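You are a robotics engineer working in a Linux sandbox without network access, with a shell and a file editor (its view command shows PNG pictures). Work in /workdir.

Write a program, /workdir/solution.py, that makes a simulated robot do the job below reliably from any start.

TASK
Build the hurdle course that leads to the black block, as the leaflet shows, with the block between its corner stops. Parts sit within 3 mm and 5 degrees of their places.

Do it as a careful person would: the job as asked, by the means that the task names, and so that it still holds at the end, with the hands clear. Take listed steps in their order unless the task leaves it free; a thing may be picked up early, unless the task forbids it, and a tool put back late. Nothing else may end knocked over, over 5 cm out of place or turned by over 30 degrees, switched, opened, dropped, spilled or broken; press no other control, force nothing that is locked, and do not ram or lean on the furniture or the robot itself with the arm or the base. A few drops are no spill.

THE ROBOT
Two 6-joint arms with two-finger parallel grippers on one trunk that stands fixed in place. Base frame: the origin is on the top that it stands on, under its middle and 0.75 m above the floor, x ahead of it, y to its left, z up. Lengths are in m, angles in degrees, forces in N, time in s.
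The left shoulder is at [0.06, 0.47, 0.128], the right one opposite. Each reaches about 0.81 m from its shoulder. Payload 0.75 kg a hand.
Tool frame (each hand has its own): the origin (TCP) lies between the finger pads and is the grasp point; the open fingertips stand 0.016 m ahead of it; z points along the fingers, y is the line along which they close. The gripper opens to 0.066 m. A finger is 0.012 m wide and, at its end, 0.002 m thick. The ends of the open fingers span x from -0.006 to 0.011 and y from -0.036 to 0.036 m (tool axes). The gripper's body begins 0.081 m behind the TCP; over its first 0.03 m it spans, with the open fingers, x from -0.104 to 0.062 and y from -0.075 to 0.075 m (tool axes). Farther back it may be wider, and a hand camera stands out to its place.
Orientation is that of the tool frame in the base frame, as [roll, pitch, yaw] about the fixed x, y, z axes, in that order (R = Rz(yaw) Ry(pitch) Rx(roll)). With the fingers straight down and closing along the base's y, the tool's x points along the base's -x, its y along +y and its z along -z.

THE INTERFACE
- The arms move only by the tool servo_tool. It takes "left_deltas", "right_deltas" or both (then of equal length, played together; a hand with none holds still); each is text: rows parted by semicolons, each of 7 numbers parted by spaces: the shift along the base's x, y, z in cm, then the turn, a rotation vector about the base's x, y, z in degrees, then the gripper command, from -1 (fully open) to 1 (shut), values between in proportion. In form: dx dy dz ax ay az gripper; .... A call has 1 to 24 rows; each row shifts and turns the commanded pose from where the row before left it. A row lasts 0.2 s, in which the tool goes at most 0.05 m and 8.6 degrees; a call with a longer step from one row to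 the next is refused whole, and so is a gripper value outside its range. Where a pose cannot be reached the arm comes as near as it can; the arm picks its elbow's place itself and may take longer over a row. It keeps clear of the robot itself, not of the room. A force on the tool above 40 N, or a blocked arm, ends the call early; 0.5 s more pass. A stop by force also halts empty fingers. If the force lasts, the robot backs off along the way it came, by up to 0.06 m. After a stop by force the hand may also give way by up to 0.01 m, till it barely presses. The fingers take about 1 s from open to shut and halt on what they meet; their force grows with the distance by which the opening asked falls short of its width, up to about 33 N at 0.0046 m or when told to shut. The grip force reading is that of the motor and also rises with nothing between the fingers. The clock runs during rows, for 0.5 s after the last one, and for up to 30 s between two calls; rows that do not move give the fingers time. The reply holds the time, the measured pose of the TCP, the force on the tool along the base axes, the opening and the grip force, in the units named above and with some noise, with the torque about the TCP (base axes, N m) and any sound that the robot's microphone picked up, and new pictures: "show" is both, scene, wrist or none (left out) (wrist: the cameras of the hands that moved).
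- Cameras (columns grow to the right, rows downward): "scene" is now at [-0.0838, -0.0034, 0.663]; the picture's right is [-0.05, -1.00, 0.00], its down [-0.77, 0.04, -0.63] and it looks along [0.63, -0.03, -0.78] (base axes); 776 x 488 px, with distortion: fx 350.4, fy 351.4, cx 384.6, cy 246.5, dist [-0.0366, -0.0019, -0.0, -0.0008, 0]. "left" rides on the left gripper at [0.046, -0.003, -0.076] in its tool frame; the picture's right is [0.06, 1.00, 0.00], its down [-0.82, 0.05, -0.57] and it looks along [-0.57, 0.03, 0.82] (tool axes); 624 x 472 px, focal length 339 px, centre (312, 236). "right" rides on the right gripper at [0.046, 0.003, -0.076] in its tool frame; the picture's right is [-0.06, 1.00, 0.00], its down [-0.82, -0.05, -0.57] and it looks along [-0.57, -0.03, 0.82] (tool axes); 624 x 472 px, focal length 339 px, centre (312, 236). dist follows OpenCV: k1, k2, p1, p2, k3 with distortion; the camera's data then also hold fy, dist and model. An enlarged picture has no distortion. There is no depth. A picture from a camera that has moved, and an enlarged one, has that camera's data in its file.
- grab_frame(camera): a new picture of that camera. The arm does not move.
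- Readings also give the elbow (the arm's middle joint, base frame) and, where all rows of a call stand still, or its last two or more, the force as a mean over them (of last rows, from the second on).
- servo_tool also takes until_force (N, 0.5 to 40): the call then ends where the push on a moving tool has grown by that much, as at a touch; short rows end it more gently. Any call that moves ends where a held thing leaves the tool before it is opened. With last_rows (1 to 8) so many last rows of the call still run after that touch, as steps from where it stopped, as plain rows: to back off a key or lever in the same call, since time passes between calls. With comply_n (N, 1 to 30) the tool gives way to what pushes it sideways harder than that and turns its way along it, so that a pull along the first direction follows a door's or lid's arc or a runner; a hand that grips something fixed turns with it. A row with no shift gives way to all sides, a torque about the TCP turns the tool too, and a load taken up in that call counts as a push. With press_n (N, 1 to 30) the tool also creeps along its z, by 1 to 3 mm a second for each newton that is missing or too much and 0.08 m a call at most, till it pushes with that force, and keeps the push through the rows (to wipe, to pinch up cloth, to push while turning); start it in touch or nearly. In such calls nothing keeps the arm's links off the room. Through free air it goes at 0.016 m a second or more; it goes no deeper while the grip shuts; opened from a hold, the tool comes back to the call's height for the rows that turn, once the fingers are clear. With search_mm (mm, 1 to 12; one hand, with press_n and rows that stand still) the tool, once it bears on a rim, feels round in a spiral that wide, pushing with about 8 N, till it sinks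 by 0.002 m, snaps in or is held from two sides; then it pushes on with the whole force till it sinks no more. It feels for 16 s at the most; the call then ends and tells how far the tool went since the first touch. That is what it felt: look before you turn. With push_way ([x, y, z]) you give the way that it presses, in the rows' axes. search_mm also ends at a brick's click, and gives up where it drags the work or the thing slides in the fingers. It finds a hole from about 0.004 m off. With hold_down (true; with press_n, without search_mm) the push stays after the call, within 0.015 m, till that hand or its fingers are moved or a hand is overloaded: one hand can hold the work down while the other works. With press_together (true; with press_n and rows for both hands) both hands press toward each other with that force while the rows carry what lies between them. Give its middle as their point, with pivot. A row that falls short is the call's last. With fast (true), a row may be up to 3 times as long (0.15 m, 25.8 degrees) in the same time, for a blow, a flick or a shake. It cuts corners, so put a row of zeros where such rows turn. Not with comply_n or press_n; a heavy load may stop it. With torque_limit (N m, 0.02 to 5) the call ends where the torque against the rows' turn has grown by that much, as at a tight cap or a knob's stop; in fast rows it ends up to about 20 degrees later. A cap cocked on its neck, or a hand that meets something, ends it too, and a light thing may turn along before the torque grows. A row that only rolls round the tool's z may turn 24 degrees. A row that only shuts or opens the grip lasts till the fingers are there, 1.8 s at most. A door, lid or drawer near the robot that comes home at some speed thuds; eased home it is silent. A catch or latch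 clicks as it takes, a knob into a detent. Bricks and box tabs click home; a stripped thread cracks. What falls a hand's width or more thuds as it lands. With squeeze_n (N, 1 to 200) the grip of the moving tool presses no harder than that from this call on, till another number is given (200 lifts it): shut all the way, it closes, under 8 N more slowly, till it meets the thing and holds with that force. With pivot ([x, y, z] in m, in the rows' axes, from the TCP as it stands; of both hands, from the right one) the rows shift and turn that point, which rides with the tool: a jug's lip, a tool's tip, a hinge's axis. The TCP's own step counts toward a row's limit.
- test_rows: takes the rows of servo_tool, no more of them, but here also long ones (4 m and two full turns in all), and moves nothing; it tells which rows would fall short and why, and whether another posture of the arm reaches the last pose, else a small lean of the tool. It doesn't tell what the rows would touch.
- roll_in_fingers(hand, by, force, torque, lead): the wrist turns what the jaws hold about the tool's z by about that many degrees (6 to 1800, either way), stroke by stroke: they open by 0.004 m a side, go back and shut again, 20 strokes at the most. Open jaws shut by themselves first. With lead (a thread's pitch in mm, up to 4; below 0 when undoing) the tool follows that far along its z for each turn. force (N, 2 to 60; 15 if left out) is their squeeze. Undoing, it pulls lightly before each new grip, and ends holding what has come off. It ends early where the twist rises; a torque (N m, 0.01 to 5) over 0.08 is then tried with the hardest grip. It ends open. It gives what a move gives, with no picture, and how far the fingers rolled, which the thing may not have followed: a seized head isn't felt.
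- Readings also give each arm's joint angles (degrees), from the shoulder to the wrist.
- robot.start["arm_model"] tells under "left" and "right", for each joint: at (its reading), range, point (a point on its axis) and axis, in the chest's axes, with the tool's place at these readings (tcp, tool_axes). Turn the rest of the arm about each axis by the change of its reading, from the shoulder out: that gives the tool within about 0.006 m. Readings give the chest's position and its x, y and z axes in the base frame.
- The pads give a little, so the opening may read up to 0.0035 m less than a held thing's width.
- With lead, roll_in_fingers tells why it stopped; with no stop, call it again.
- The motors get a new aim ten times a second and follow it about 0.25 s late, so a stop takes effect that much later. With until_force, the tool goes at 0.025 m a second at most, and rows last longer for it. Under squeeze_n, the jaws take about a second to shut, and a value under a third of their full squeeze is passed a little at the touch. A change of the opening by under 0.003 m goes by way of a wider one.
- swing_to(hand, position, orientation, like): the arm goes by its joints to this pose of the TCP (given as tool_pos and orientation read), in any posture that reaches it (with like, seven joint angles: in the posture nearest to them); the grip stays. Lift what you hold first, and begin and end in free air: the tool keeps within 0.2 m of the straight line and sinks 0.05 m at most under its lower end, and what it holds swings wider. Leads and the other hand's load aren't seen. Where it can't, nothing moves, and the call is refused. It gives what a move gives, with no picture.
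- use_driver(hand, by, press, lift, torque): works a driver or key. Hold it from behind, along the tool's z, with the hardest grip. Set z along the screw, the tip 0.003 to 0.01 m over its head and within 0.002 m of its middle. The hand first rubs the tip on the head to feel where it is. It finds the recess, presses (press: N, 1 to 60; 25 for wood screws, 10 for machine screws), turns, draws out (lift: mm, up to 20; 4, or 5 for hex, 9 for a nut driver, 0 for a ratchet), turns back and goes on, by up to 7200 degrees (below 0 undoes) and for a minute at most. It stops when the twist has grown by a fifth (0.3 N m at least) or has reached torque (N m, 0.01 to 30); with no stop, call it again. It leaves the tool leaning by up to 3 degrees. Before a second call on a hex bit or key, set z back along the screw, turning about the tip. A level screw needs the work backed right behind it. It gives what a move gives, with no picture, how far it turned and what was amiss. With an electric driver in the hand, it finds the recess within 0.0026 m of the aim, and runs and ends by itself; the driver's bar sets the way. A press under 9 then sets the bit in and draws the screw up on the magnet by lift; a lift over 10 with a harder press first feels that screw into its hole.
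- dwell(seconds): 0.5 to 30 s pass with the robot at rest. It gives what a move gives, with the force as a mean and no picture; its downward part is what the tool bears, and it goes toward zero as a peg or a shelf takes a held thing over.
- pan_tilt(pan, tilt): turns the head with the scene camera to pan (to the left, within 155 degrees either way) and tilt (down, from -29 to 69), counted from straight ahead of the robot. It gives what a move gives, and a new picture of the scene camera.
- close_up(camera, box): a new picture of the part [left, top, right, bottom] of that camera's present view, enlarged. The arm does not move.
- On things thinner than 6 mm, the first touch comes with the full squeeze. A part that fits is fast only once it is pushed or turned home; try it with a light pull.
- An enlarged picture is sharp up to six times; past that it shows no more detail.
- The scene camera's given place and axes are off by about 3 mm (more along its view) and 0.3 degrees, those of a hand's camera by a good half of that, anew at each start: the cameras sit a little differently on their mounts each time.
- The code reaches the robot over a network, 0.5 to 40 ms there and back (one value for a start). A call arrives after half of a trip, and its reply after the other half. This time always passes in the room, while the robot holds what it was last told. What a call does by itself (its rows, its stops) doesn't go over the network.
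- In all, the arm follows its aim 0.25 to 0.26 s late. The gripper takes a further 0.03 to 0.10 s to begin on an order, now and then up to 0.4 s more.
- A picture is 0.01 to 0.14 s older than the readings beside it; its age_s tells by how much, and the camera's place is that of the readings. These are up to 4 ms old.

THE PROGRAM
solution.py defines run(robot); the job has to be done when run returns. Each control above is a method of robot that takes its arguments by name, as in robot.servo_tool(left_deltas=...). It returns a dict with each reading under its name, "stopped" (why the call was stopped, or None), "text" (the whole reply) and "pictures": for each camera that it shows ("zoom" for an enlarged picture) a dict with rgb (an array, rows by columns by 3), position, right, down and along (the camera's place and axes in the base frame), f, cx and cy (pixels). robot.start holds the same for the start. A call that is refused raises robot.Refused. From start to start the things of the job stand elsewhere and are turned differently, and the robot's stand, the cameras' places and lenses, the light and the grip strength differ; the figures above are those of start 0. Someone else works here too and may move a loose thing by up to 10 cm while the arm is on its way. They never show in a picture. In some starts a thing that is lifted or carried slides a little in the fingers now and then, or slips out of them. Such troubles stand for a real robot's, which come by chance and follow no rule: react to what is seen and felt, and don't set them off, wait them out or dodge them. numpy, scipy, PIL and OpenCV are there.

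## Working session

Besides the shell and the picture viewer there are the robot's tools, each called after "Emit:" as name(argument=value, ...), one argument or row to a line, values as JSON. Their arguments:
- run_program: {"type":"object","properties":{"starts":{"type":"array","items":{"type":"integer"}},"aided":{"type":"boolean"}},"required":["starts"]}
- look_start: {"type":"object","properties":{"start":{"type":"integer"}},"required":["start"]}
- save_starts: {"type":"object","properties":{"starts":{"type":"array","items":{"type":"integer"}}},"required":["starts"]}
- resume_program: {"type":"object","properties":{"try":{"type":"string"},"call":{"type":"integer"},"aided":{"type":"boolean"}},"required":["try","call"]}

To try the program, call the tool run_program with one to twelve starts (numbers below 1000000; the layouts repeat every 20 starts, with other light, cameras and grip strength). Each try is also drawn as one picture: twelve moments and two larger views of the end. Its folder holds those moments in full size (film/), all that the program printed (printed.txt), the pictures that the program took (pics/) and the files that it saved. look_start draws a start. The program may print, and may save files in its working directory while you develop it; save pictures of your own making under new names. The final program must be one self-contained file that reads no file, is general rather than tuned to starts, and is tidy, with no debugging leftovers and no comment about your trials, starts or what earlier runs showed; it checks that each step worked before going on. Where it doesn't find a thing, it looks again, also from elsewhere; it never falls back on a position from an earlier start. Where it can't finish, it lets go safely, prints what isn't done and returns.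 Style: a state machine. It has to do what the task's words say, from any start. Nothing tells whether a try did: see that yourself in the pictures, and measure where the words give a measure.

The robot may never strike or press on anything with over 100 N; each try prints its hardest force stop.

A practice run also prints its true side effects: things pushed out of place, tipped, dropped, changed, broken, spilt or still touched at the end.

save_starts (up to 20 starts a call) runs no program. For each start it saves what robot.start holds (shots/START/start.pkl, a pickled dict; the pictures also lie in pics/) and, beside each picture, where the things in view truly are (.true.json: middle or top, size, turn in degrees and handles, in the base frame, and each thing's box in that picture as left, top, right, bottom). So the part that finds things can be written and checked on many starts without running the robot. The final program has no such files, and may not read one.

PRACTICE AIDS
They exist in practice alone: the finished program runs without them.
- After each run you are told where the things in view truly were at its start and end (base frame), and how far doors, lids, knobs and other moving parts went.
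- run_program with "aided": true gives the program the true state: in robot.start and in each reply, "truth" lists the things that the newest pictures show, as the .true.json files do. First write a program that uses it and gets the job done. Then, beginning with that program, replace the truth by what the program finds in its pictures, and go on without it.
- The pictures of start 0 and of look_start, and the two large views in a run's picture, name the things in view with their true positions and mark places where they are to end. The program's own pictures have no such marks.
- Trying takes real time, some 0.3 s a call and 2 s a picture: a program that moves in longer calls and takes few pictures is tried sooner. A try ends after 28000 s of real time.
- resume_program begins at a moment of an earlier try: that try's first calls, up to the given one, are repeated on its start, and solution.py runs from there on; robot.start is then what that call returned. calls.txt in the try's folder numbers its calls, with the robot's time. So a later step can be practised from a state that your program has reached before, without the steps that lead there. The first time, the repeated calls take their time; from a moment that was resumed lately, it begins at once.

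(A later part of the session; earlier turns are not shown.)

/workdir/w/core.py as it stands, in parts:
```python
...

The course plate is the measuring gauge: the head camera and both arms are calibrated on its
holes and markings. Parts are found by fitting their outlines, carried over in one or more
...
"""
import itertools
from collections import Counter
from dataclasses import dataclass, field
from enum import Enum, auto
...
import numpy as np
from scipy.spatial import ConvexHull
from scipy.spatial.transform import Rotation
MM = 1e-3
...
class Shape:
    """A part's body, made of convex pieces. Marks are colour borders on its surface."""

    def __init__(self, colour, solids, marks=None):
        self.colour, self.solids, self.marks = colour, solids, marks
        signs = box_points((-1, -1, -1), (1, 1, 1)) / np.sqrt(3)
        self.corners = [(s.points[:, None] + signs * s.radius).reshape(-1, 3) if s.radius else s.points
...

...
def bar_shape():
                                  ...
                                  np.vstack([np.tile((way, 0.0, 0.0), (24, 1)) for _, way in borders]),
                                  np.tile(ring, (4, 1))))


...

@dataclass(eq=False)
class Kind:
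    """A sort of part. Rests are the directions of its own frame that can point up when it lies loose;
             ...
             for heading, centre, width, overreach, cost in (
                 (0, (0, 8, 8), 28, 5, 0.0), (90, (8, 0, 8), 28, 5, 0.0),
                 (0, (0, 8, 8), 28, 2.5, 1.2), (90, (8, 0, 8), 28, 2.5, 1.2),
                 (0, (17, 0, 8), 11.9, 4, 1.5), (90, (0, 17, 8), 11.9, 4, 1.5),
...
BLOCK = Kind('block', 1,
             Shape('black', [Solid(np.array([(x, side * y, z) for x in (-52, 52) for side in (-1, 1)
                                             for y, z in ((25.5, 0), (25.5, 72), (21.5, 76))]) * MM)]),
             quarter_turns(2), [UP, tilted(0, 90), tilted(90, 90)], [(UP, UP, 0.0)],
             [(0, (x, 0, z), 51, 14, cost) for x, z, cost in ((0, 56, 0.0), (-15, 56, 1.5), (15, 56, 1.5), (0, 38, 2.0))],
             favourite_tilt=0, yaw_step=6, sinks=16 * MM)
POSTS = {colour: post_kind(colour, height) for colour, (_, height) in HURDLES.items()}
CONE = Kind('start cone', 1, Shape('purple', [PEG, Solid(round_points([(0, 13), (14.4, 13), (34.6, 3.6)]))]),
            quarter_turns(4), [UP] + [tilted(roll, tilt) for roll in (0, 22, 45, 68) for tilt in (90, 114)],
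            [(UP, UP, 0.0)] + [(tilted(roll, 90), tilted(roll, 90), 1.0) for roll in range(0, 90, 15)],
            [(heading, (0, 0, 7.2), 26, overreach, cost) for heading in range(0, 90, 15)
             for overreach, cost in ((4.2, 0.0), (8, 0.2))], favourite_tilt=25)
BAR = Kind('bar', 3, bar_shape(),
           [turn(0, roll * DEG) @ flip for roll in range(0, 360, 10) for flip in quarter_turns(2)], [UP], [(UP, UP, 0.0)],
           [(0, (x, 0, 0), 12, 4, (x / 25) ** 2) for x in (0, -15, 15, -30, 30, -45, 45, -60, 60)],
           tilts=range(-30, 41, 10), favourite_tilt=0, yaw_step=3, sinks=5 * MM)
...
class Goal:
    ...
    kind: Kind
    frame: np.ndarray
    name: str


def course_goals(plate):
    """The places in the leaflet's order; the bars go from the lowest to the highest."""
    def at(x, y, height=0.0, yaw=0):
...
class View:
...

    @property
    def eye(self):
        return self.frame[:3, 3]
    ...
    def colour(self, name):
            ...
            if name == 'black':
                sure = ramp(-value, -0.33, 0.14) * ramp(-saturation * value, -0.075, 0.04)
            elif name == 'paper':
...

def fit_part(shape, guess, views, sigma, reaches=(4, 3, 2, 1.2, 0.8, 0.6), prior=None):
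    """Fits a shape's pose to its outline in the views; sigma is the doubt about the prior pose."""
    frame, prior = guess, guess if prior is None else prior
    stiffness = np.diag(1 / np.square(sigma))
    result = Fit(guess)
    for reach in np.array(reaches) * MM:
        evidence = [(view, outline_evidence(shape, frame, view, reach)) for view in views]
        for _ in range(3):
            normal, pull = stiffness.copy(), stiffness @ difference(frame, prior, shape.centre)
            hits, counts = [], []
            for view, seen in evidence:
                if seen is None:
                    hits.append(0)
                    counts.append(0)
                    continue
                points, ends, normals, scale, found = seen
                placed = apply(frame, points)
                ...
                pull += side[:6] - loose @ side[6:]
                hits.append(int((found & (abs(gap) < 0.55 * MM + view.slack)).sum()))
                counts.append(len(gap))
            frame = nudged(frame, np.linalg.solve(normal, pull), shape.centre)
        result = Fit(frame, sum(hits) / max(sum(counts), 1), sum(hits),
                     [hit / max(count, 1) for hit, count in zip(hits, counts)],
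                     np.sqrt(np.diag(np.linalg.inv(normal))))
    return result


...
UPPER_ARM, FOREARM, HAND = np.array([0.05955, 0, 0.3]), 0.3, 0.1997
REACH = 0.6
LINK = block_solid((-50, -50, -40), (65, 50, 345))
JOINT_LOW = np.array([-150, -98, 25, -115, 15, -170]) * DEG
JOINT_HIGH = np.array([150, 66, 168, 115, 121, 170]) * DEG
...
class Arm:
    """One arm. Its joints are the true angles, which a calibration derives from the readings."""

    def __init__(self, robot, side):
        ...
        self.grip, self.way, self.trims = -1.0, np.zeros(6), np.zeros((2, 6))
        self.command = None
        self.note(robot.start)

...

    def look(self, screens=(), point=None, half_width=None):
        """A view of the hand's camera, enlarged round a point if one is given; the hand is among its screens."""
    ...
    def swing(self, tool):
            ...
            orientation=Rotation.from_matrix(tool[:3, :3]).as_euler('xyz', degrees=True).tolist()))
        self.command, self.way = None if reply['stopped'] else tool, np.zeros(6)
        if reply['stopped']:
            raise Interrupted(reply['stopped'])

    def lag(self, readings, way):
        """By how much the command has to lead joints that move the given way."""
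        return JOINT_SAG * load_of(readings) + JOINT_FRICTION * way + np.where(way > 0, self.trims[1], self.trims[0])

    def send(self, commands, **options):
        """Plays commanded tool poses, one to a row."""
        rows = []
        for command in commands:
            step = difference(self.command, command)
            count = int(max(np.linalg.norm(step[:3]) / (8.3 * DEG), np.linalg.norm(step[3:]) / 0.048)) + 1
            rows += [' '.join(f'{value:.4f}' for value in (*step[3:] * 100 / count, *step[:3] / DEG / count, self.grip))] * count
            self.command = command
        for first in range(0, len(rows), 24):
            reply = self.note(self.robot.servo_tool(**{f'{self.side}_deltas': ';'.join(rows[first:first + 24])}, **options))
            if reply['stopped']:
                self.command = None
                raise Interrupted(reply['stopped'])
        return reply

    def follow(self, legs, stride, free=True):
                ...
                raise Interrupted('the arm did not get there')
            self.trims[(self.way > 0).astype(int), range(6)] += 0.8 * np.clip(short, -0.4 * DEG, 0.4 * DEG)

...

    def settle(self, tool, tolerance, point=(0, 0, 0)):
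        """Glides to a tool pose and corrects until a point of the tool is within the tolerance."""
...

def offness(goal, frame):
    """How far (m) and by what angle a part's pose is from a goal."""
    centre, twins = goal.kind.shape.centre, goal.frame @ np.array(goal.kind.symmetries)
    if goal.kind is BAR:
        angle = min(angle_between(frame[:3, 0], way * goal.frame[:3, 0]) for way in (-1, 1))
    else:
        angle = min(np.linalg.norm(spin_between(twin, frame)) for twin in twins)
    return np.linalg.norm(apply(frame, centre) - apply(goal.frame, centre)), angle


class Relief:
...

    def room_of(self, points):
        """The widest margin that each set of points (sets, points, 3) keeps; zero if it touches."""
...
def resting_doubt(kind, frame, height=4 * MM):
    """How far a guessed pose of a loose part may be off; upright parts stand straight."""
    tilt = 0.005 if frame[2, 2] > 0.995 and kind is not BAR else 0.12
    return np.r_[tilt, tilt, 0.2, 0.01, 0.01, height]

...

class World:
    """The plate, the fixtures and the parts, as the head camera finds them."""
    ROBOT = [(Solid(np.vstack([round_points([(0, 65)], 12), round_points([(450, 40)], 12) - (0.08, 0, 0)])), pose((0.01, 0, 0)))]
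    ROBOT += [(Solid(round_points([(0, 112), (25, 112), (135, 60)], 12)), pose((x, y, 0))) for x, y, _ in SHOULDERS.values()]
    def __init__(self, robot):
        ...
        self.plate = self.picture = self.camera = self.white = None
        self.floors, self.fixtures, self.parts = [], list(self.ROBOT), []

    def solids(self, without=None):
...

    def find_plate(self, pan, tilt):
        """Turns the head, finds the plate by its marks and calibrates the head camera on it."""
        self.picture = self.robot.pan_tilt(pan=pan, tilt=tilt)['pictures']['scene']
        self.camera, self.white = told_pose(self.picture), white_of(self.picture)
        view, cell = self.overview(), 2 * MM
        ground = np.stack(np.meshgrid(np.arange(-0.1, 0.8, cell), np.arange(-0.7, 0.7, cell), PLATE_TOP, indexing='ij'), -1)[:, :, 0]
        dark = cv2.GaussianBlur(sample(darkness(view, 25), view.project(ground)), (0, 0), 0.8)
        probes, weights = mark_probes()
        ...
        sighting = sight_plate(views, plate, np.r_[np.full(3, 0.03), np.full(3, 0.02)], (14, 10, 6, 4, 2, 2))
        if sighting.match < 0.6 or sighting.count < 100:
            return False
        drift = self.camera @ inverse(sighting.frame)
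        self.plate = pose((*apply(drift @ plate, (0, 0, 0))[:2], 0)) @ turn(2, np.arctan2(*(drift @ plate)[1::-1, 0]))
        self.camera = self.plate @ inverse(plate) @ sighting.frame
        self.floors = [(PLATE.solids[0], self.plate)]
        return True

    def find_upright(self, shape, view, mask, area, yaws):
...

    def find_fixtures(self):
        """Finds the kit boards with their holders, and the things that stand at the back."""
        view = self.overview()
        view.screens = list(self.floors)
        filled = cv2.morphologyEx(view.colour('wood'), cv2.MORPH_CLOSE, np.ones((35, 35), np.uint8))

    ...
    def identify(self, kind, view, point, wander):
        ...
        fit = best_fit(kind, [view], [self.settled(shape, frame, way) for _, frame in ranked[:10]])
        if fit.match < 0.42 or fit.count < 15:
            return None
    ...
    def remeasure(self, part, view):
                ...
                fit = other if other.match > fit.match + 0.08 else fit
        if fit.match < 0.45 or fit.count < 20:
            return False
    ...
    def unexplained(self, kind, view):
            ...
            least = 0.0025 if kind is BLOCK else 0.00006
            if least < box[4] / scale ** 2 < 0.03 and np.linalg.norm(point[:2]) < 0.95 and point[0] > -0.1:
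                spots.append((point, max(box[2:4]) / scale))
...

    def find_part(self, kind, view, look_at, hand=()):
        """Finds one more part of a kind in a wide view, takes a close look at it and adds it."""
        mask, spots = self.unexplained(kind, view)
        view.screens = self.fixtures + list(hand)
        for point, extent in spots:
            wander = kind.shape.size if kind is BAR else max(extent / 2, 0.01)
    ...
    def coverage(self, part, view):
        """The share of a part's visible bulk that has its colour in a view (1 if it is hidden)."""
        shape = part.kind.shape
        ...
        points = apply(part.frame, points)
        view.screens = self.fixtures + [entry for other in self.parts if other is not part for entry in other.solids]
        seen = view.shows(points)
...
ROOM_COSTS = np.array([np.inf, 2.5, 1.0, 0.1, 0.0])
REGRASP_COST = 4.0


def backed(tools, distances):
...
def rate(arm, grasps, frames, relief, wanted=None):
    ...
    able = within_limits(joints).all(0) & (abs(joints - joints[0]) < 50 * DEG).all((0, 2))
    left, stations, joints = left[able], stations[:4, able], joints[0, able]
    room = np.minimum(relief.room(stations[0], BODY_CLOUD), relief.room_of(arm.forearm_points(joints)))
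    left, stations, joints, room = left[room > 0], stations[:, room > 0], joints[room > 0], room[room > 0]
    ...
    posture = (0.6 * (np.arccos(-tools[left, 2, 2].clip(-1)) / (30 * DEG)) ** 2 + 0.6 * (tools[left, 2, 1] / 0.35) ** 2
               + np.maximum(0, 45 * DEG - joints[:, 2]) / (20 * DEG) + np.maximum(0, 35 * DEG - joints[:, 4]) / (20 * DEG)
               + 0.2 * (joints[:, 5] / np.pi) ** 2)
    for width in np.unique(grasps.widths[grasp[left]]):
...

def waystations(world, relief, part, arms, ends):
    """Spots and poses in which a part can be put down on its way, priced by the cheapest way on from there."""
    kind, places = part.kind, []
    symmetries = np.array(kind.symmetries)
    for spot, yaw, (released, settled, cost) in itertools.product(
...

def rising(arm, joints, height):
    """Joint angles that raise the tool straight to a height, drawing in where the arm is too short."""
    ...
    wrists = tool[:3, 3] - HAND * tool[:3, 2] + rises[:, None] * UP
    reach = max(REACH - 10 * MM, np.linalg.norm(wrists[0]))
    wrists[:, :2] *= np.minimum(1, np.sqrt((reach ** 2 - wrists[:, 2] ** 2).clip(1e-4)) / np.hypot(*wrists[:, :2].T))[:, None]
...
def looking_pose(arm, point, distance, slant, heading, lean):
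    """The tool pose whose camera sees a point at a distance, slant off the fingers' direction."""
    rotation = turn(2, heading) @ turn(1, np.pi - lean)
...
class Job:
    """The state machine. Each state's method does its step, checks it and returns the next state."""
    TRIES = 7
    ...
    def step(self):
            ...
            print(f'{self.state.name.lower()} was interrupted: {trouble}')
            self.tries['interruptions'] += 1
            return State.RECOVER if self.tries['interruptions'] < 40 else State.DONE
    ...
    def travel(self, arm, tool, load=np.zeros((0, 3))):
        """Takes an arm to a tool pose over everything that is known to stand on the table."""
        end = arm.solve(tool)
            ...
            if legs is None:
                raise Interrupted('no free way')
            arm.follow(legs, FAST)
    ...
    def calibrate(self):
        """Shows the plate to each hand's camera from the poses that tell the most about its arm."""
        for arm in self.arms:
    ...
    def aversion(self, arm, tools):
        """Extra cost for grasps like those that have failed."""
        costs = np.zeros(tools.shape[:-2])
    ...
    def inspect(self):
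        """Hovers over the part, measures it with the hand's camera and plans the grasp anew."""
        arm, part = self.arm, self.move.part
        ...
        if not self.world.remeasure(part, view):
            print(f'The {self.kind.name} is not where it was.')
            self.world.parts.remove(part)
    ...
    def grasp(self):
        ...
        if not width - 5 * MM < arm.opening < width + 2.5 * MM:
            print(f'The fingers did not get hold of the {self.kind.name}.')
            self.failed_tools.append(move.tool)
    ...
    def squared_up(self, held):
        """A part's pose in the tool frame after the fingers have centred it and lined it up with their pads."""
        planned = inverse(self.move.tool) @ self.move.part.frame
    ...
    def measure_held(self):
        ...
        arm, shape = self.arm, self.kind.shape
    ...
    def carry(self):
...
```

```bash
cd /workdir && cat w/tp.py w/ts.py w/fake.py w/lay.py; ls w shots | tr '\n' ' '; du -sh runs
```

```text
from fake import *
def load_world(n):
    R=Fake(n); W=World(R); W.plate,W.camera,P,W.floors,W.fixtures=pickle.load(open(f'world{n}.pkl','rb')); W.parts=[Part(KINDS[k],f) for k,f in P]
    W.floors=[(next((r for r in RACKS if r.points.shape==s.points.shape and np.allclose(r.points,s.points)),s),f) for s,f in W.floors]
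    return R,W
def desc(T,arm): 
    return 'lean %.0f side %.0f q %s'%(angle_between(T[:3,2],-UP)/DEG,np.arcsin(T[2,1])/DEG,(arm.solve(T)/DEG).round().astype(int))
if __name__=='__main__':
  for n in map(int,sys.argv[1:]):
    R,W=load_world(n); arms=[Arm(R,s) for s in('left','right')]; G=course_goals(W.plate); print('==',n)
    for it in range(40):
        todo=[g for g in G if not W.part_in(g)]
        if not todo: break
        goals=[g for g in todo if g.step==todo[0].step]; kind=goals[0].kind; t=time.time()
        parts=[p for p in W.parts if p.kind is kind and not any(W.part_in(g) is p for g in G)]
        ends=[Place(g.frame,0,g) for g in goals]; rel={p:Relief(W.solids(p)) for p in parts}
        mv=[m for p in parts for m in [cheapest_move(p,arms,ends,rel[p],lambda a,t:0)] if m]
        if not mv or min(m.cost for m in mv)>7:
            for p in parts:
                m=cheapest_move(p,arms,ends+waystations(W,rel[p],p,arms,ends),rel[p],lambda a,t:0)
                if m: mv.append(m)
        if not mv: print('  NO PLAN',kind.name,[p.centre for p in parts]); G=[g for g in G if g not in goals]; continue
        m=min(mv,key=lambda m:m.cost); g=kind.grasps; one=Grasps(*(a[m.grasp:m.grasp+1] for a in(g.frames,g.widths,g.backs,g.costs)))
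        c=place_costs(m.arm,kind,one,m.places,rel[m.part])[:,0]; pl=m.places[c.argmin()]; fr=pl.frame@np.array(kind.symmetries); cc,oo=rate(m.arm,one,fr,rel[m.part]); T=fr[cc.argmin()]@one.frames[0]
        if m.cost>3.5 or not pl.goal: print('  %-12s %s cost %.1f %.1fs w%.0f pick %s -> %s %s'%(kind.name,m.arm.side[0],m.cost,time.time()-t,one.widths[0]/MM,desc(m.tool,m.arm),'GOAL' if pl.goal else 'spot%s up%s'%(pl.frame[:3,3].round(2),pl.frame[2,:3].round(1)),desc(T,m.arm)))
        m.part.frame=pl.frame if pl.goal else pl.settled
from fake import *
ims=[]
for n in map(int,sys.argv[1:]):
    R=Fake(n); W=World(R); t=time.time(); ok=W.find_plate(0,52); t1=time.time(); W.find_fixtures(); t2=time.time()
    G=course_goals(W.plate); W.survey(G); t3=time.time(); k=len(W.parts); W.survey(G)
    print(n,ok,W.plate[:2,3],'%.1f'%(np.arctan2(W.plate[1,0],W.plate[0,0])/DEG),'times %.1f %.1f %.1f %.1f'%(t1-t,t2-t1,t3-t2,time.time()-t3),'pics',R.n,'parts',k,len(W.parts),'fix',len(W.fixtures))
    T=truth(n); pl=[x for x in T if x['name']=='course plate']; off=np.r_[W.plate[:2,3]-pl[0]['centre'][:2],0] if pl else np.r_[W.plate[:2,3]-(np.round((W.plate[:2,3]-[.03,0])/.05)*.05+[.03,0]),0]
    o=[]
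    for p in W.parts:
        x=min(T,key=lambda x:np.linalg.norm(p.centre-off-x['centre'])); e=(p.centre-off-x['centre'])/MM
        tilt=angle_between(p.frame[:3,2],UP)/DEG
        if np.linalg.norm(e)>2.5 or (p.kind is not BAR and abs(tilt-x['tilt'])>4): o.append('   %s %s e=%s tilt %.0f/%d'%(p.kind.name,p.centre.round(3),e.round(1),tilt,x['tilt']))
    print('\n'.join(o))
    v=W.overview(); im=overlay(v,W.floors+W.fixtures,(255,255,0)); overlay(v,[e for p in W.parts for e in p.solids],im=im)
    ims.append(im[130:830,180:1600])
    for p in W.parts: p.view=None
    pickle.dump((W.plate,W.camera,[(KINDS.index(p.kind),p.frame) for p in W.parts],W.floors,W.fixtures),open(f'world{n}.pkl','wb'))
cv2.imwrite('a.png',np.vstack(ims[:2]))
for k in range(0,len(ims),2): cv2.imwrite(f'o{k//2}.png',np.vstack(ims[k:k+2]))
import pickle,json,time,sys,glob
from core import *
np.set_printoptions(precision=4,suppress=True,linewidth=170)
class Fake:
    class Refused(Exception): pass
    def __init__(s,n):
        d=pickle.load(open(glob.glob(f'/workdir/runs/*_start{n}/mosaic.pkl')[-1],'rb')); s.start=d['start']; s.L=d['log']; s.n=0
        s.p=s.L[0]['pictures']['scene']; s.tiles=sorted([r['pictures']['zoom'] for r in s.L[1:]],key=lambda p:p['f'])
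    def pan_tilt(s,**k): return s.L[0]
    def grab_frame(s,**k): return s.L[0]
    def close_up(s,camera,box):
        s.n+=1
        p=s.p; K=np.array([[p['f'],0,p['cx']],[0,p['fy'],p['cy']],[0,0,1]]); c=cv2.undistortPoints(np.array(box,float).reshape(2,1,2),K,np.array(p['dist'],float))[:,0]
        f=776/(c[1,0]-c[0,0]); cx=-c[0,0]*f; cy=244-c[:,1].mean()*f
        K0=K.copy(); K0[:2,2]-=.5
        g=cv2.initUndistortRectifyMap(K0,np.array(p['dist'],float),None,np.array([[f,0,cx-.5],[0,f,cy-.5],[0,0,1]]),(776,488),cv2.CV_32FC1)
        im=cv2.remap(p['rgb'],*g,cv2.INTER_LINEAR)
        for t in s.tiles:
            r=f/t['f']; src=t['rgb'] if r>0.8 else cv2.GaussianBlur(t['rgb'],(0,0),0.35/r)
            cv2.warpAffine(src,np.array([[r,0,cx-.5-(t['cx']-.5)*r],[0,r,cy-.5-(t['cy']-.5)*r]]),(776,488),im,cv2.INTER_LINEAR,cv2.BORDER_TRANSPARENT)
        return {'pictures':{'zoom':dict(p,rgb=im,f=f,cx=cx,cy=cy)}}
def truth(n):
    T={}
    for c in('scene','left','right'):
        t=json.load(open(f'/workdir/shots/{n%20}/pics/000_{c}.true.json')); t=t if isinstance(t,list) else t['things']
        for x in t:
            if 'centre' in x: T[(x['name'],)+tuple(x['centre'])]=x
    return list(T.values())
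def overlay(view,solids,col=(0,255,0),im=None):
    if im is None: im=(view.rgb[:,:,::-1]*200).clip(0,255).astype('u1').copy()
    for s,f in solids:
        P=apply(f,s.points)
        if (apply(inverse(view.frame),P)[:,2]>0.01).all():
            cv2.polylines(im,[cv2.convexHull((view.project(P).clip(-9e4,9e4)*16).astype('i4'))],True,col,1,cv2.LINE_AA,4)
    return im
import json,glob,sys
for s in range(20):
    T=json.load(open(glob.glob(f'shots/{s}/pics/*scene*.true.json')[0]))
    T=T if isinstance(T,list) else T.get('things',T)
    out=[]
    for t in T:
        if 'centre' not in t: continue
        c=t['centre']; n=t['name'].split()[-1]
        if n=='stop' and (abs(c[2]-.023)>.001 or t['tilt']>3): out.append('STOP(%d,%d,%d t%d y%d)'%(c[0]*1e3,c[1]*1e3,c[2]*1e3,t['tilt'],t['yaw']))
        if n=='post' and (t['tilt']>3 or c[2]<.035): out.append('post(%d,%d,%d t%d)'%(c[0]*1e3,c[1]*1e3,c[2]*1e3,t['tilt']))
        if n=='cone': out.append('cone(%d,%d,%d t%d)'%(c[0]*1e3,c[1]*1e3,c[2]*1e3,t['tilt']))
        if n=='block': out.append('blk(%d,%d t%d)'%(c[0]*1e3,c[1]*1e3,t['tilt']))
        if n=='bar' and c[2]<.012: out.append('bar(%d,%d y%d)'%(c[0]*1e3,c[1]*1e3,t['yaw']))
    print(s,sum('centre' in t for t in T),' '.join(out))
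shots: 0 1 10 11 12 13 14 15 16 17 18 19 2 3 4 5 6 7 8 9  w: __pycache__ a.png b.png blk.py build.py cal.pkl cal2.pkl calls.py cfg.json collect.py core.py dev.py fake.py free_left.png free_right.png jd.py jd2.py jd3.py kin0.py l1 l2 lay.py lst.py med_left.png med_right.png mv.py o0.png o1.png off.py sheet.py sheet0.png sheet12.png sheet16.png sheet4.png sheet8.png t1.py t10.py t11.py t12.py t13.py t2.py t3.py t4.py t5.py t6.py t7.py t8.py t9.py tile.py tp.py ts.py util.py vis0.py world22.pkl world24.pkl world29.pkl world30.pkl world34.pkl world37.pkl world38.pkl world39.pkl 2.7G	runs
```

```bash
cd /workdir && grep -n "cone" runs/009_start1/log.txt | cut -c1-150; awk '/\[ 95[0-9]/,/\[1079/' runs/009_start1/log.txt | grep "held\|remeasure" | cut -c1-190; python - <<'E'
import json,glob
for s in range(20):
    T=json.load(open(glob.glob(f'shots/{s}/pics/*scene*.true.json')[0]))
    T=T if isinstance(T,list) else T.get('things',T)
    print(s,[(t['name'].split()[-1],t.get('yaw'),t.get('tilt')) for t in T if 'centre' in t and t['name'].split()[-1] in('cone','stop')], sorted({t['name'] for t in T if t['name'].split()[-1] not in('cone','stop','post','bar','block')}))
E
ls runs/009_start1/dbg | awk -F_ '$1>950 && $1<1080' | tr '\n' ' '
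```

```text
339:[ 956 1163] CHOOSE -> INSPECT start cone right cost 2.1 w26 open 42 lean 20 at [ 262. -469.   30.]
341:[ 958 1166] INSPECT -> GRASP start cone right cost 2.1 w26 open 42 lean 20 at [ 262. -469.   31.]
352:[ 997 1197] CHOOSE -> INSPECT start cone right cost 2.1 w26 open 42 lean 20 at [ 263. -471.   30.]
354:[ 999 1200] INSPECT -> GRASP start cone right cost 2.1 w26 open 42 lean 20 at [ 264. -471.   31.]
357:[1014 1215] CARRY -> SEAT start cone lean 21
[ 958 1166]   remeasure True [1.  0.8] 151 rot[ -0.2  -0.1 -12.5] mm[0.4 0.2 0.2] truth e=[2.6 0.1 0. ] tilt 0/0 yaw 79.9/-28.0
[ 974 1177]   held [0.69 0.96] 111 rot[0.3 0.1 0. ] mm[-0.1  0.5 -1. ] sd rot[0.3 0.4 0.6] mm[0.2 0.1 0.2] truth e=[2.5 0.5 0.1] tilt 0/0 yaw 79.6/-28.0
[ 976 1179]   held [0.7  0.93] 113 rot[ 0.1 -0.9  0.3] mm[ 0.2  0.  -0.3] sd rot[0.3 0.4 0.6] mm[0.2 0.1 0.3] truth e=[2.5 0.3 0.4] tilt 1/0 yaw 79.3/-28.0
[ 984 1184]   held [0.69 0.82] 97 rot[-0.   1.5  0. ] mm[-0.3 -0.   0.5] sd rot[0.3 0.5 0.6] mm[0.2 0.1 0.3] truth e=[2.7 0.6 0.9] tilt 2/1 yaw 79.7/-28.0
[ 999 1200]   remeasure True [1.   0.68] 142 rot[-0.4 -0.  -6.5] mm[0.6 0.4 0.5] truth e=[3.  0.2 0.3] tilt 0/0 yaw -24.4/-27.0
[1012 1209]   held [0.81 0.71] 108 rot[ 0.  -0.5  0.3] mm[ 0.1  0.5 -1. ] sd rot[0.3 0.3 0.6] mm[0.1 0.1 0.2] truth e=[2.7 0.3 0.1] tilt 0/0 yaw -24.6/-27.0
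[1016 1216]   held [0.85 0.  ] 85 rot[-0.1 -0.   0.1] mm[ 0.1  0.  -0. ] sd rot[0.3 0.5 0.6] mm[0.2 0.1 0.3] truth e=[-1.2  0.5 -0.4] tilt 1/1 yaw 0.2/-2.0
[1025 1224]   held [0.85 0.  ] 85 rot[ 0.1 -0.1  0.1] mm[0. 0. 0.] sd rot[0.3 0.5 0.6] mm[0.2 0.1 0.3] truth e=[-0.7  0.   0.3] tilt 1/1 yaw 0.2/-2.0
[1036 1235]   held [0.85 0.  ] 85 rot[-0.   0.1  0.2] mm[-0.   0.  -0.1] sd rot[0.3 0.5 0.6] mm[0.2 0.1 0.3] truth e=[-1.1  0.7 -0.4] tilt 0/0 yaw 0.0/-2.0
[1045 1242]   held [0.84 0.  ] 84 rot[0.1 0.1 0.1] mm[-0.   0.   0.1] sd rot[0.3 0.5 0.6] mm[0.2 0.1 0.3] truth e=[-0.5 -0.   0.4] tilt 0/0 yaw -0.1/-2.0
[1056 1252]   held [0.88 0.  ] 88 rot[-0.  -0.   0.1] mm[-0. -0. -0.] sd rot[0.3 0.5 0.6] mm[0.2 0.1 0.3] truth e=[-0.4  0.5  0.3] tilt 0/0 yaw 0.2/-2.0
[1065 1259]   held [0.84 0.  ] 84 rot[ 0.1 -0.2  0.1] mm[ 0.1  0.  -0. ] sd rot[0.3 0.5 0.6] mm[0.2 0.1 0.3] truth e=[-0.9  0.9 -0. ] tilt 0/0 yaw 0.4/-2.0
[1086 1282]   remeasure True [0.94 0.79] 139 rot[-2.6  1.6 -3.1] mm[ 2.8 -1.6 -3.7] truth e=[3.8 1.6 0.2] tilt 8/0 yaw 30.1/-60.0
[1096 1290]   held [0.85 0.95] 137 rot[0.1 0.2 0.2] mm[ 0.4  0.4 -1.4] sd rot[0.6 0.1 0.1] mm[0.1 0.1 0.2] truth e=[3.7 0.9 1.3] tilt 8/2 yaw 29.7/-61.0
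[1100 1297]   held [0.93 1.  ] 102 rot[ 0.3  0.  -0. ] mm[-0.  -0.1 -0. ] sd rot[0.6 0.2 0.1] mm[0.2 0.1 0.2] truth e=[-0.6  0.7  0.4] tilt 20/13 yaw 0.6/-90.0
[1109 1304]   held [0.95 1.  ] 103 rot[ 0.   0.1 -0. ] mm[ 0.   0.  -0.1] sd rot[0.6 0.2 0.1] mm[0.2 0.1 0.2] truth e=[-1.   0.4  0.4] tilt 21/14 yaw -0.1/-90.0
[1131 1326]   remeasure True [0.97 0.93] 155 rot[ 0.1 -3.3  0.1] mm[ 1.   0.2 -0.3] truth e=[1.8 0.8 0.3] tilt 0/6 yaw -94.7/-5.0
[1140 1334]   held [0.93 0.98] 98 rot[-0.1 -0.1  0. ] mm[-0.4  0.6 -0.3] sd rot[0.6 0.2 0.1] mm[0.2 0.1 0.4] truth e=[1.9 0.9 0.4] tilt 0/13 yaw -94.9/-5.0
[1143 1339]   held [0.82 1.  ] 66 rot[-0.1 -0.3 -0.1] mm[-0.3 -0.   0.3] sd rot[0.7 0.3 0.1] mm[0.3 0.1 0.5] truth e=[-0.8 -0.  -0.5] tilt 0/13 yaw 0.0/90.0
[1152 1346]   held [0.79 1.  ] 62 rot[-0.   0.2  0.1] mm[ 0.1 -0.  -0.2] sd rot[0.7 0.3 0.1] mm[0.3 0.1 0.5] truth e=[-0.7  1.  -0.3] tilt 0/13 yaw 0.0/90.0
[1174 1368]   remeasure True [0.94 0.88] 150 rot[ 0.9 -4.5  0.1] mm[ 1.3  0.2 -0.3] truth e=[ 1.5 -0.2 -0.3] tilt 9/9 yaw -80.0/-170.0
[1176 1370]   remeasure True [0.95 0.67] 144 rot[-4.2 24.3 -0.1] mm[-0.  -0.2  0.6] truth e=[ 1.5 -0.4  0.4] tilt 15/9 yaw -80.0/-170.0
[1178 1372]   remeasure True [0.94 0.52] 116 rot[ 1.8 -7.3 -0. ] mm[ 0.2  1.2 -1.5] truth e=[ 1.7  0.8 -1.1] tilt 8/9 yaw -80.0/-170.0
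[1180 1374]   remeasure True [0.98 0.66] 125 rot[-6.6 33.   0. ] mm[-0.1 -1.2  1.9] truth e=[ 1.5 -0.4  0.7] tilt 41/9 yaw -80.0/-170.0
[1189 1386]   remeasure True [0.94 0.93] 161 rot[ 0.7 -3.1 -0. ] mm[-0.3  0.3 -1. ] truth e=[ 1.2 -0.1 -0.3] tilt 38/9 yaw -80.0/-170.0
[1201 1395]   held [0.93 1.  ] 98 rot[ 0.7 -0.1 -0.1] mm[-0.7  0.5 -0.6] sd rot[0.6 0.2 0.1] mm[0.2 0.1 0.4] truth e=[ 1.6 -0.3 -0.3] tilt 37/9 yaw -80.1/-170.0
[1204 1400]   held [0.94 0.96] 103 rot[-0.1 -0.6  0. ] mm[-0.5 -0.1  0.9] sd rot[0.6 0.2 0.1] mm[0.2 0.1 0.4] truth e=[ 0.6  0.7 -1.3] tilt 40/12 yaw 179.9/90.0
[1213 1408]   held [0.86 0.96] 97 rot[-0.3 -0.   0.1] mm[ 0.1  0.  -0.1] sd rot[0.6 0.2 0.1] mm[0.2 0.1 0.4] truth e=[ 0.7  0.5 -0.8] tilt 40/12 yaw -179.9/90.0
0 [('stop', -97.0, 0), ('stop', -97.0, 0), ('stop', -97.0, 0), ('stop', -27.0, 40), ('cone', -164.0, 0)] ['drink bottle cap']
1 [('stop', -21.0, 40), ('stop', -88.0, 0), ('stop', -88.0, 0), ('stop', -88.0, 0), ('cone', -28.0, 0)] ['course plate']
2 [('stop', -90.0, 0), ('stop', -90.0, 0), ('stop', -90.0, 0), ('cone', -145.0, 0)] ['course parts board', 'course plate']
3 [('stop', 130.0, 40), ('stop', -90.0, 0), ('stop', -90.0, 0), ('cone', 77.0, 0)] ['cardboard obstacle', 'course plate']
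4 [('stop', -90.0, 0), ('stop', -90.0, 0), ('stop', -90.0, 0), ('stop', -90.0, 0), ('cone', 133.0, 0)] ['course plate']
5 [('stop', -83.0, 0), ('stop', -83.0, 0), ('stop', -83.0, 0), ('stop', -83.0, 0), ('cone', 176.0, 0)] ['drink bottle cap']
6 [('stop', -90.0, 0), ('stop', -90.0, 0), ('stop', -15.0, 32), ('stop', 78.0, 40), ('cone', 100.0, 0)] ['cardboard flap']
7 [('stop', -90.0, 0), ('stop', -90.0, 0), ('stop', -90.0, 0), ('stop', -89.0, 40), ('cone', -112.0, 0)] ['course plate']
8 [('stop', -79.0, 40), ('stop', -90.0, 0), ('stop', -90.0, 0), ('stop', -90.0, 0), ('cone', -21.0, 0)] ['drink bottle cap']
9 [('stop', -90.0, 0), ('stop', -90.0, 0), ('stop', -165.0, 3), ('stop', 41.0, 32), ('cone', 94.0, 114)] ['course plate']
10 [('stop', 85.0, 40), ('stop', -90.0, 0), ('stop', -90.0, 0), ('stop', 101.0, 180), ('cone', 105.0, 0)] ['course plate']
11 [('stop', -90.0, 0), ('stop', -90.0, 0), ('stop', -90.0, 0), ('stop', 28.0, 40), ('cone', 85.0, 0)] ['course plate']
12 [('stop', -87.0, 0), ('stop', -87.0, 0), ('stop', -87.0, 0), ('stop', -87.0, 0), ('cone', -119.0, 0)] ['drink bottle cap']
13 [('stop', -90.0, 0), ('stop', -90.0, 0), ('stop', -90.0, 0), ('stop', 107.0, 40), ('cone', -167.0, 0)] ['course plate']
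14 [('stop', -90.0, 0), ('stop', -90.0, 0), ('stop', -90.0, 0), ('stop', 80.0, 32), ('cone', -35.0, 0)] ['course plate']
15 [('stop', -90.0, 0), ('stop', -90.0, 0), ('stop', -90.0, 0), ('cone', -135.0, 0)] ['cardboard obstacle', 'course plate']
16 [('stop', -90.0, 0), ('stop', -90.0, 0), ('stop', -90.0, 0), ('stop', -90.0, 0), ('cone', -15.0, 0)] ['course plate']
17 [('stop', -90.0, 0), ('stop', -90.0, 0), ('stop', -90.0, 0), ('stop', 162.0, 40), ('cone', 97.0, 0)] ['course parts board']
18 [('stop', -90.0, 0), ('stop', -90.0, 0), ('stop', -90.0, 0), ('stop', 1.0, 38), ('cone', -77.0, 114)] ['course plate']
19 [('stop', -99.0, 0), ('stop', -99.0, 0), ('stop', -99.0, 0), ('stop', 81.0, 40), ('cone', 118.0, 0)] ['course plate']
0958_pre.jpg 0974_held.jpg 0976_held.jpg 0984_held.jpg 0999_pre.jpg 1012_held.jpg 1016_held.jpg 1025_held.jpg 1036_held.jpg 1045_held.jpg 1056_held.jpg 1065_held.jpg 
```

```bash
cd /workdir && python - <<'E'
import cv2,numpy as np
L=['0958_pre','0999_pre','1012_held','1016_held']
ims=[cv2.imread(f'runs/009_start1/dbg/{n}.jpg') for n in L]
w=max(i.shape[1] for i in ims)
ims=[cv2.copyMakeBorder(i,0,0,0,w-i.shape[1],cv2.BORDER_CONSTANT) for i in ims]
cv2.imwrite('w/a.png',cv2.resize(np.vstack([np.hstack(ims[:2]),np.hstack(ims[2:])]),None,fx=.7,fy=.7,interpolation=cv2.INTER_AREA))
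E
```

```text
(no output)
```

View /workdir/w/a.png

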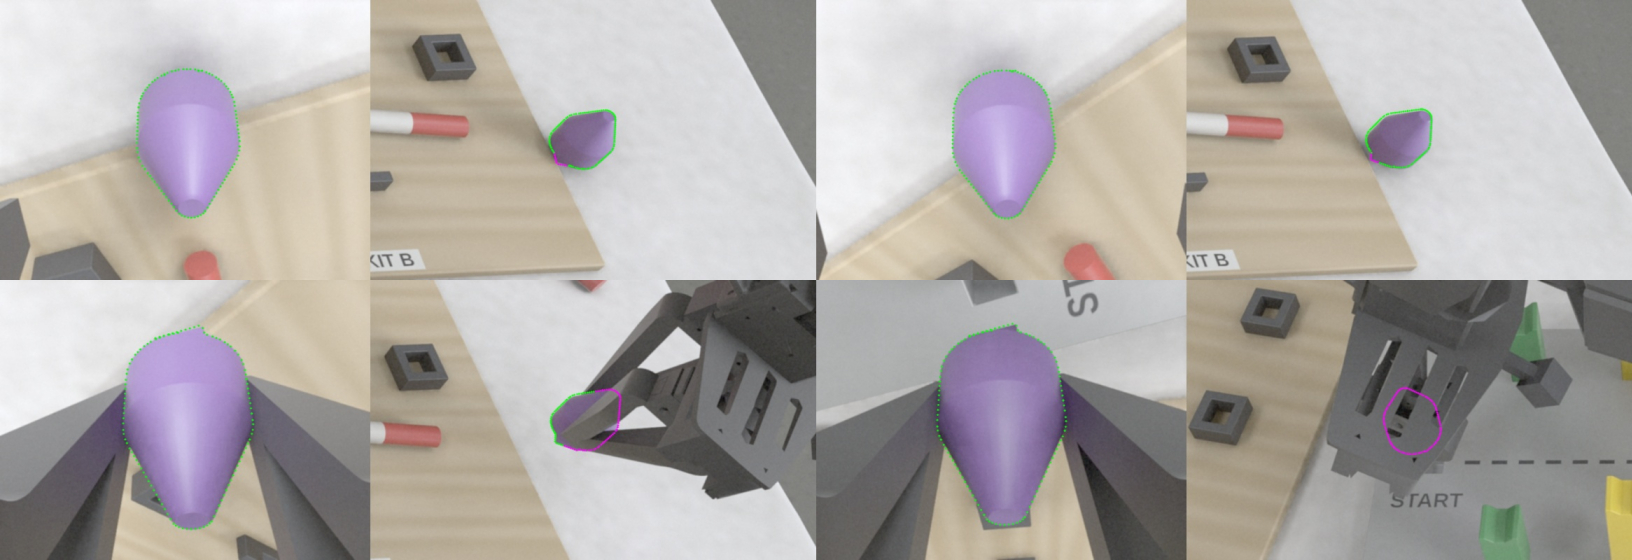

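```bash
cd /workdir && cp -r src src_v1 && python - <<'E'
import re
def sub(path, pairs):
    s=open(path).read()
    for a,b in pairs:
        assert s.count(a)==1,(path,a,s.count(a))
        s=s.replace(a,b)
    open(path,'w').write(s)

sub('src/a_geometry.py',[
('import itertools\n','import copy\nimport itertools\n'),
('''    """A part's body, made of convex pieces. Marks are colour borders on its surface."""

    def __init__(self, colour, solids, marks=None):
        self.colour, self.solids, self.marks = colour, solids, marks
''','''    """A part's body, made of convex pieces. Marks are colour borders on its surface;
    a round body has an axis (0, 1 or 2), and twist is how far a fit may turn it about that."""

    def __init__(self, colour, solids, marks=None, axis=None, twist=None):
        self.colour, self.solids, self.marks, self.axis, self.twist = colour, solids, marks, axis, twist
'''),
])
sub('src/b_kit.py',[
('''                                  np.tile(ring, (4, 1))))''','''                                  np.tile(ring, (4, 1))), axis=0, twist=0.01 * DEG)'''),
('''                 (0, (0, 8, 8), 28, 5, 0.0), (90, (8, 0, 8), 28, 5, 0.0),
''','''                 (0, (0, 8, 8), 28, 5, 0.0), (90, (8, 0, 8), 28, 5, 0.0), (45, (8, 8, 8), 38.4, 5, 0.6),
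'''),
('''for x in (-52, 52) for side in (-1, 1)
                                             for y, z in ((25.5, 0), (25.5, 72), (21.5, 76))]''','''for x in (-51.7, 51.7) for side in (-1, 1)
                                             for y, z in ((25.3, 0), (25.3, 70), (22.5, 76))]'''),
('''             [(0, (x, 0, z), 51, 14, cost) for x, z, cost in ((0, 56, 0.0), (-15, 56, 1.5), (15, 56, 1.5), (0, 38, 2.0))],''',
'''             [(0, (x, 0, z), 50.6, 14, cost)
              for x, z, cost in ((0, 56, 0.0), (-15, 56, 1.5), (15, 56, 1.5), (0, 38, 2.0))],'''),
('''CONE = Kind('start cone', 1, Shape('purple', [PEG, Solid(round_points([(0, 13), (14.4, 13), (34.6, 3.6)]))]),
''','''CONE = Kind('start cone', 1,
            Shape('purple', [PEG, Solid(round_points([(0, 13), (14.4, 13), (34.6, 3.6)], 48))], axis=2, twist=12 * DEG),
'''),
('''for overreach, cost in ((4.2, 0.0), (8, 0.2))], favourite_tilt=25)''','''for overreach, cost in ((4.2, 0.0), (8, 0.2))], tilts=range(25, 320, 10), favourite_tilt=25)'''),
('''(x / 25) ** 2) for x in (0, -15, 15, -30, 30, -45, 45, -60, 60)],''','''min((x / 25) ** 2, 3 + abs(x) / 30))
            for x in (0, -15, 15, -30, 30, -45, 45, -57, 57, -69, 69)],'''),
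])
sub('src/c_vision.py',[
('ramp(-value, -0.33, 0.14)','ramp(-value, -0.36, 0.14)'),
('''    @property
    def eye(self):''','''    def behind(self, screens):
        """The same view with more solids that hide things."""
        view = copy.copy(self)
        view.screens = self.screens + screens
        return view

    @property
    def eye(self):'''),
('''    frame: np.ndarray
    match: float = 0.0
    count: int = 0
    matches: list = field(default_factory=list)
    spread: np.ndarray = field(default_factory=lambda: np.ones(6))
''','''    """A fitted pose; for each view, how many outline points should show and how many of them lie on an edge."""
    frame: np.ndarray
    counts: np.ndarray
    hits: np.ndarray

    @property
    def match(self):
        return self.hits.sum() / max(self.counts.sum(), 1)

    @property
    def matches(self):
        return self.hits / np.maximum(self.counts, 1)
'''),
('''def fit_part(shape, guess, views, sigma, reaches=(4, 3, 2, 1.2, 0.8, 0.6), prior=None):
    """Fits a shape's pose to its outline in the views; sigma is the doubt about the prior pose."""
    frame, prior = guess, guess if prior is None else prior
    stiffness = np.diag(1 / np.square(sigma))
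    result = Fit(guess)
    for reach''','''def fit_part(shape, guess, views, sigma, reaches=(4, 3, 2, 1.2, 0.8, 0.6)):
    """Fits a shape's pose to its outline in the views; sigma is the doubt about the guess."""
    frame, doubt = guess, np.diag(np.square(sigma))
    if shape.axis is not None:
        twist = np.r_[guess[:3, shape.axis], 0, 0, 0]
        twist = np.outer(twist, twist)
        doubt = (np.eye(6) - twist) @ doubt @ (np.eye(6) - twist) + twist * shape.twist ** 2
    stiffness = np.linalg.inv(doubt)
    hits, counts = np.zeros((2, len(views)), int)
    for reach'''),
('''stiffness @ difference(frame, prior, shape.centre)
            hits, counts = [], []
            for view, seen in evidence:
                if seen is None:
                    hits.append(0)
                    counts.append(0)
                    continue
''','''stiffness @ difference(frame, guess, shape.centre)
            for number, (view, seen) in enumerate(evidence):
                if seen is None:
                    hits[number] = counts[number] = 0
                    continue
'''),
('''                hits.append(int((found & (abs(gap) < 0.55 * MM + view.slack)).sum()))
                counts.append(len(gap))
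''','''                hits[number], counts[number] = (found & (abs(gap) < 0.55 * MM + view.slack)).sum(), len(gap)
'''),
('''        result = Fit(frame, sum(hits) / max(sum(counts), 1), sum(hits),
                     [hit / max(count, 1) for hit, count in zip(hits, counts)],
                     np.sqrt(np.diag(np.linalg.inv(normal))))
    return result
''','''    return Fit(frame, counts, hits)
'''),
])
sub('src/a_geometry.py',[('from dataclasses import dataclass, field','from dataclasses import dataclass')])
sub('src/d_arm.py',[
('REACH = 0.6\n','REACH = 0.585\n'),
('[-150, -98, 25, -115, 15, -170]','[-150, -98, 33, -115, 15, -170]'),
('''        self.command = None
        self.note(robot.start)''','''        self.command, self.synced = None, False
        self.note(robot.start)'''),
('''        self.command, self.way = None if reply['stopped'] else tool, np.zeros(6)
        if reply['stopped']:
            raise Interrupted(reply['stopped'])
''','''        if reply['stopped']:
            self.command = None
            raise Interrupted(reply['stopped'])
        self.command, self.way, self.synced = tool, np.zeros(6), True
'''),
('''        rows = []
        for command in commands:
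            step = difference(self.command, command)
''','''        rows, last, self.command = [], self.command, None
        for command in commands:
            step = difference(last, command)
'''),
('''            rows += [' '.join(f'{value:.4f}' for value in (*step[3:] * 100 / count, *step[:3] / DEG / count, self.grip))] * count
            self.command = command
''','''            row = (*step[3:] * 100 / count, *step[:3] / DEG / count, self.grip)
            rows += [' '.join(f'{value:.4f}' for value in row)] * count
            last = command
'''),
('''            reply = self.note(self.robot.servo_tool(**{f'{self.side}_deltas': ';'.join(rows[first:first + 24])}, **options))
            if reply['stopped']:
                self.command = None
                raise Interrupted(reply['stopped'])
        return reply
''','''            reply = self.note(self.robot.servo_tool(**{f'{self.side}_deltas': ';'.join(rows[first:first + 24])}))
            if reply['stopped']:
                raise Interrupted(reply['stopped'])
        self.command = last
'''),
('def send(self, commands, **options):','def send(self, commands):'),
('+= 0.8 * np.clip(short, -0.4 * DEG, 0.4 * DEG)','+= 0.6 * np.clip(short, -0.6 * DEG, 0.6 * DEG)'),
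])
s=open('src/d_arm.py').read()
s=s[:s.index('    def settle(')]+'''    def settle(self, tool, tolerances, point=(0, 0, 0)):
        """Corrects until a point of the tool is within the tolerances (sideways, in height) of where it belongs."""
        for _ in range(3):
            miss = difference(self.tool, tool, point)
            if np.hypot(*miss[3:5]) < tolerances[0] and abs(miss[5]) < tolerances[1] and abs(miss[:3]).max() < DEG:
                break
            self.glide(tool)

    def set_opening(self, opening):
        self.grip = float(np.clip(1 - 2 * opening / OPEN, -1, 1))
        self.send([self.command] * 2)

    def regain(self):
        """After a move that ended early, takes the command to be what would hold the arm where it is."""
        self.command, self.synced = self.shoulder @ tool_of(self.reading + self.lag(self.reading, self.way)), False

    def back_off(self, shift):
        """Shifts the command as it stands, which leaves the arm free of whatever it pressed on."""
        before = self.reading
        self.send([shifted(self.command, shift * share) for share in np.linspace(0.2, 1, 5)])
        self.way = np.where(abs(self.reading - before) > JOINT_STILL, np.sign(self.reading - before), self.way)
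        if not self.synced:
            self.regain()
'''
open('src/d_arm.py','w').write(s)

sub('src/f_plan.py',[
('REGRASP_COST = 4.0\n','REGRASP_COST = 4.0\nJOINT_SPARE = np.array([5, 5, 12, 8, 8, 12]) * DEG\n'),
('''    left, stations, joints = left[able], stations[:4, able], joints[0, able]
''','''    spare = np.minimum(joints - JOINT_LOW, JOINT_HIGH - joints).min(0)
    costs_near_limits = np.zeros(len(tools))
    costs_near_limits[left] = 3 * np.maximum(0, 1 - spare / JOINT_SPARE).sum(1)
    left, stations, joints = left[able], stations[:4, able], joints[0, able]
'''),
('''               + np.maximum(0, 45 * DEG - joints[:, 2]) / (20 * DEG) + np.maximum(0, 35 * DEG - joints[:, 4]) / (20 * DEG)
               + 0.2 * (joints[:, 5] / np.pi) ** 2)''','''               + np.maximum(0, 35 * DEG - joints[:, 4]) / (20 * DEG) + 0.2 * (joints[:, 5] / np.pi) ** 2
               + costs_near_limits[left])'''),
('max(REACH - 10 * MM, np','max(REACH, np'),
])

sub('src/e_world.py',[
('''def offness(goal, frame):
    """How far (m) and by what angle a part's pose is from a goal."""
    centre, twins = goal.kind.shape.centre, goal.frame @ np.array(goal.kind.symmetries)
    if goal.kind is BAR:
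        angle = min(angle_between(frame[:3, 0], way * goal.frame[:3, 0]) for way in (-1, 1))
    else:
        angle = min(np.linalg.norm(spin_between(twin, frame)) for twin in twins)
    return np.linalg.norm(apply(frame, centre) - apply(goal.frame, centre)), angle
''','''def sits_in(goal, frame):
    """Whether a measured pose is that of a goal. What seems to lie a little under its seat rests on it."""
    shape, twins = goal.kind.shape, goal.frame @ np.array(goal.kind.symmetries)
    gap = apply(frame, shape.centre) - apply(goal.frame, shape.centre)
    gap[2] -= np.clip(gap[2], -2.5 * MM, 0)
    if np.linalg.norm(gap) > 2.3 * MM:
        return False
    if shape.axis is None:
        return min(np.linalg.norm(spin_between(twin, frame)) for twin in twins) < 4.5 * DEG
    return min(angle_between(frame[:3, shape.axis], twin[:3, shape.axis]) for twin in twins) < 4.5 * DEG
'''),
('''    tilt = 0.005 if frame[2, 2] > 0.995 and kind is not BAR else 0.12
''','''    tilt = 0.04 if kind is BAR else 0.005 if frame[2, 2] > 0.995 else 0.12
'''),
('''        self.floors, self.fixtures, self.parts = [], list(self.ROBOT), []
''','''        self.floors, self.fixtures, self.parts, self.goals = [], [], [], []
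'''),
('''    def find_plate(self, pan, tilt):
        """Turns the head, finds the plate by its marks and calibrates the head camera on it."""
        self.picture = self.robot.pan_tilt(pan=pan, tilt=tilt)['pictures']['scene']
        self.camera, self.white = told_pose(self.picture), white_of(self.picture)
        view, cell = self.overview(), 2 * MM
        ground = np.stack(np.meshgrid(np.arange(-0.1, 0.8, cell), np.arange(-0.7, 0.7, cell), PLATE_TOP, indexing='ij'), -1)[:, :, 0]
''','''    def turn_head(self, pan, tilt):
        """Turns the head and calibrates its camera on the plate; False if it doesn't see the plate."""
        self.picture = self.robot.pan_tilt(pan=pan, tilt=tilt)['pictures']['scene']
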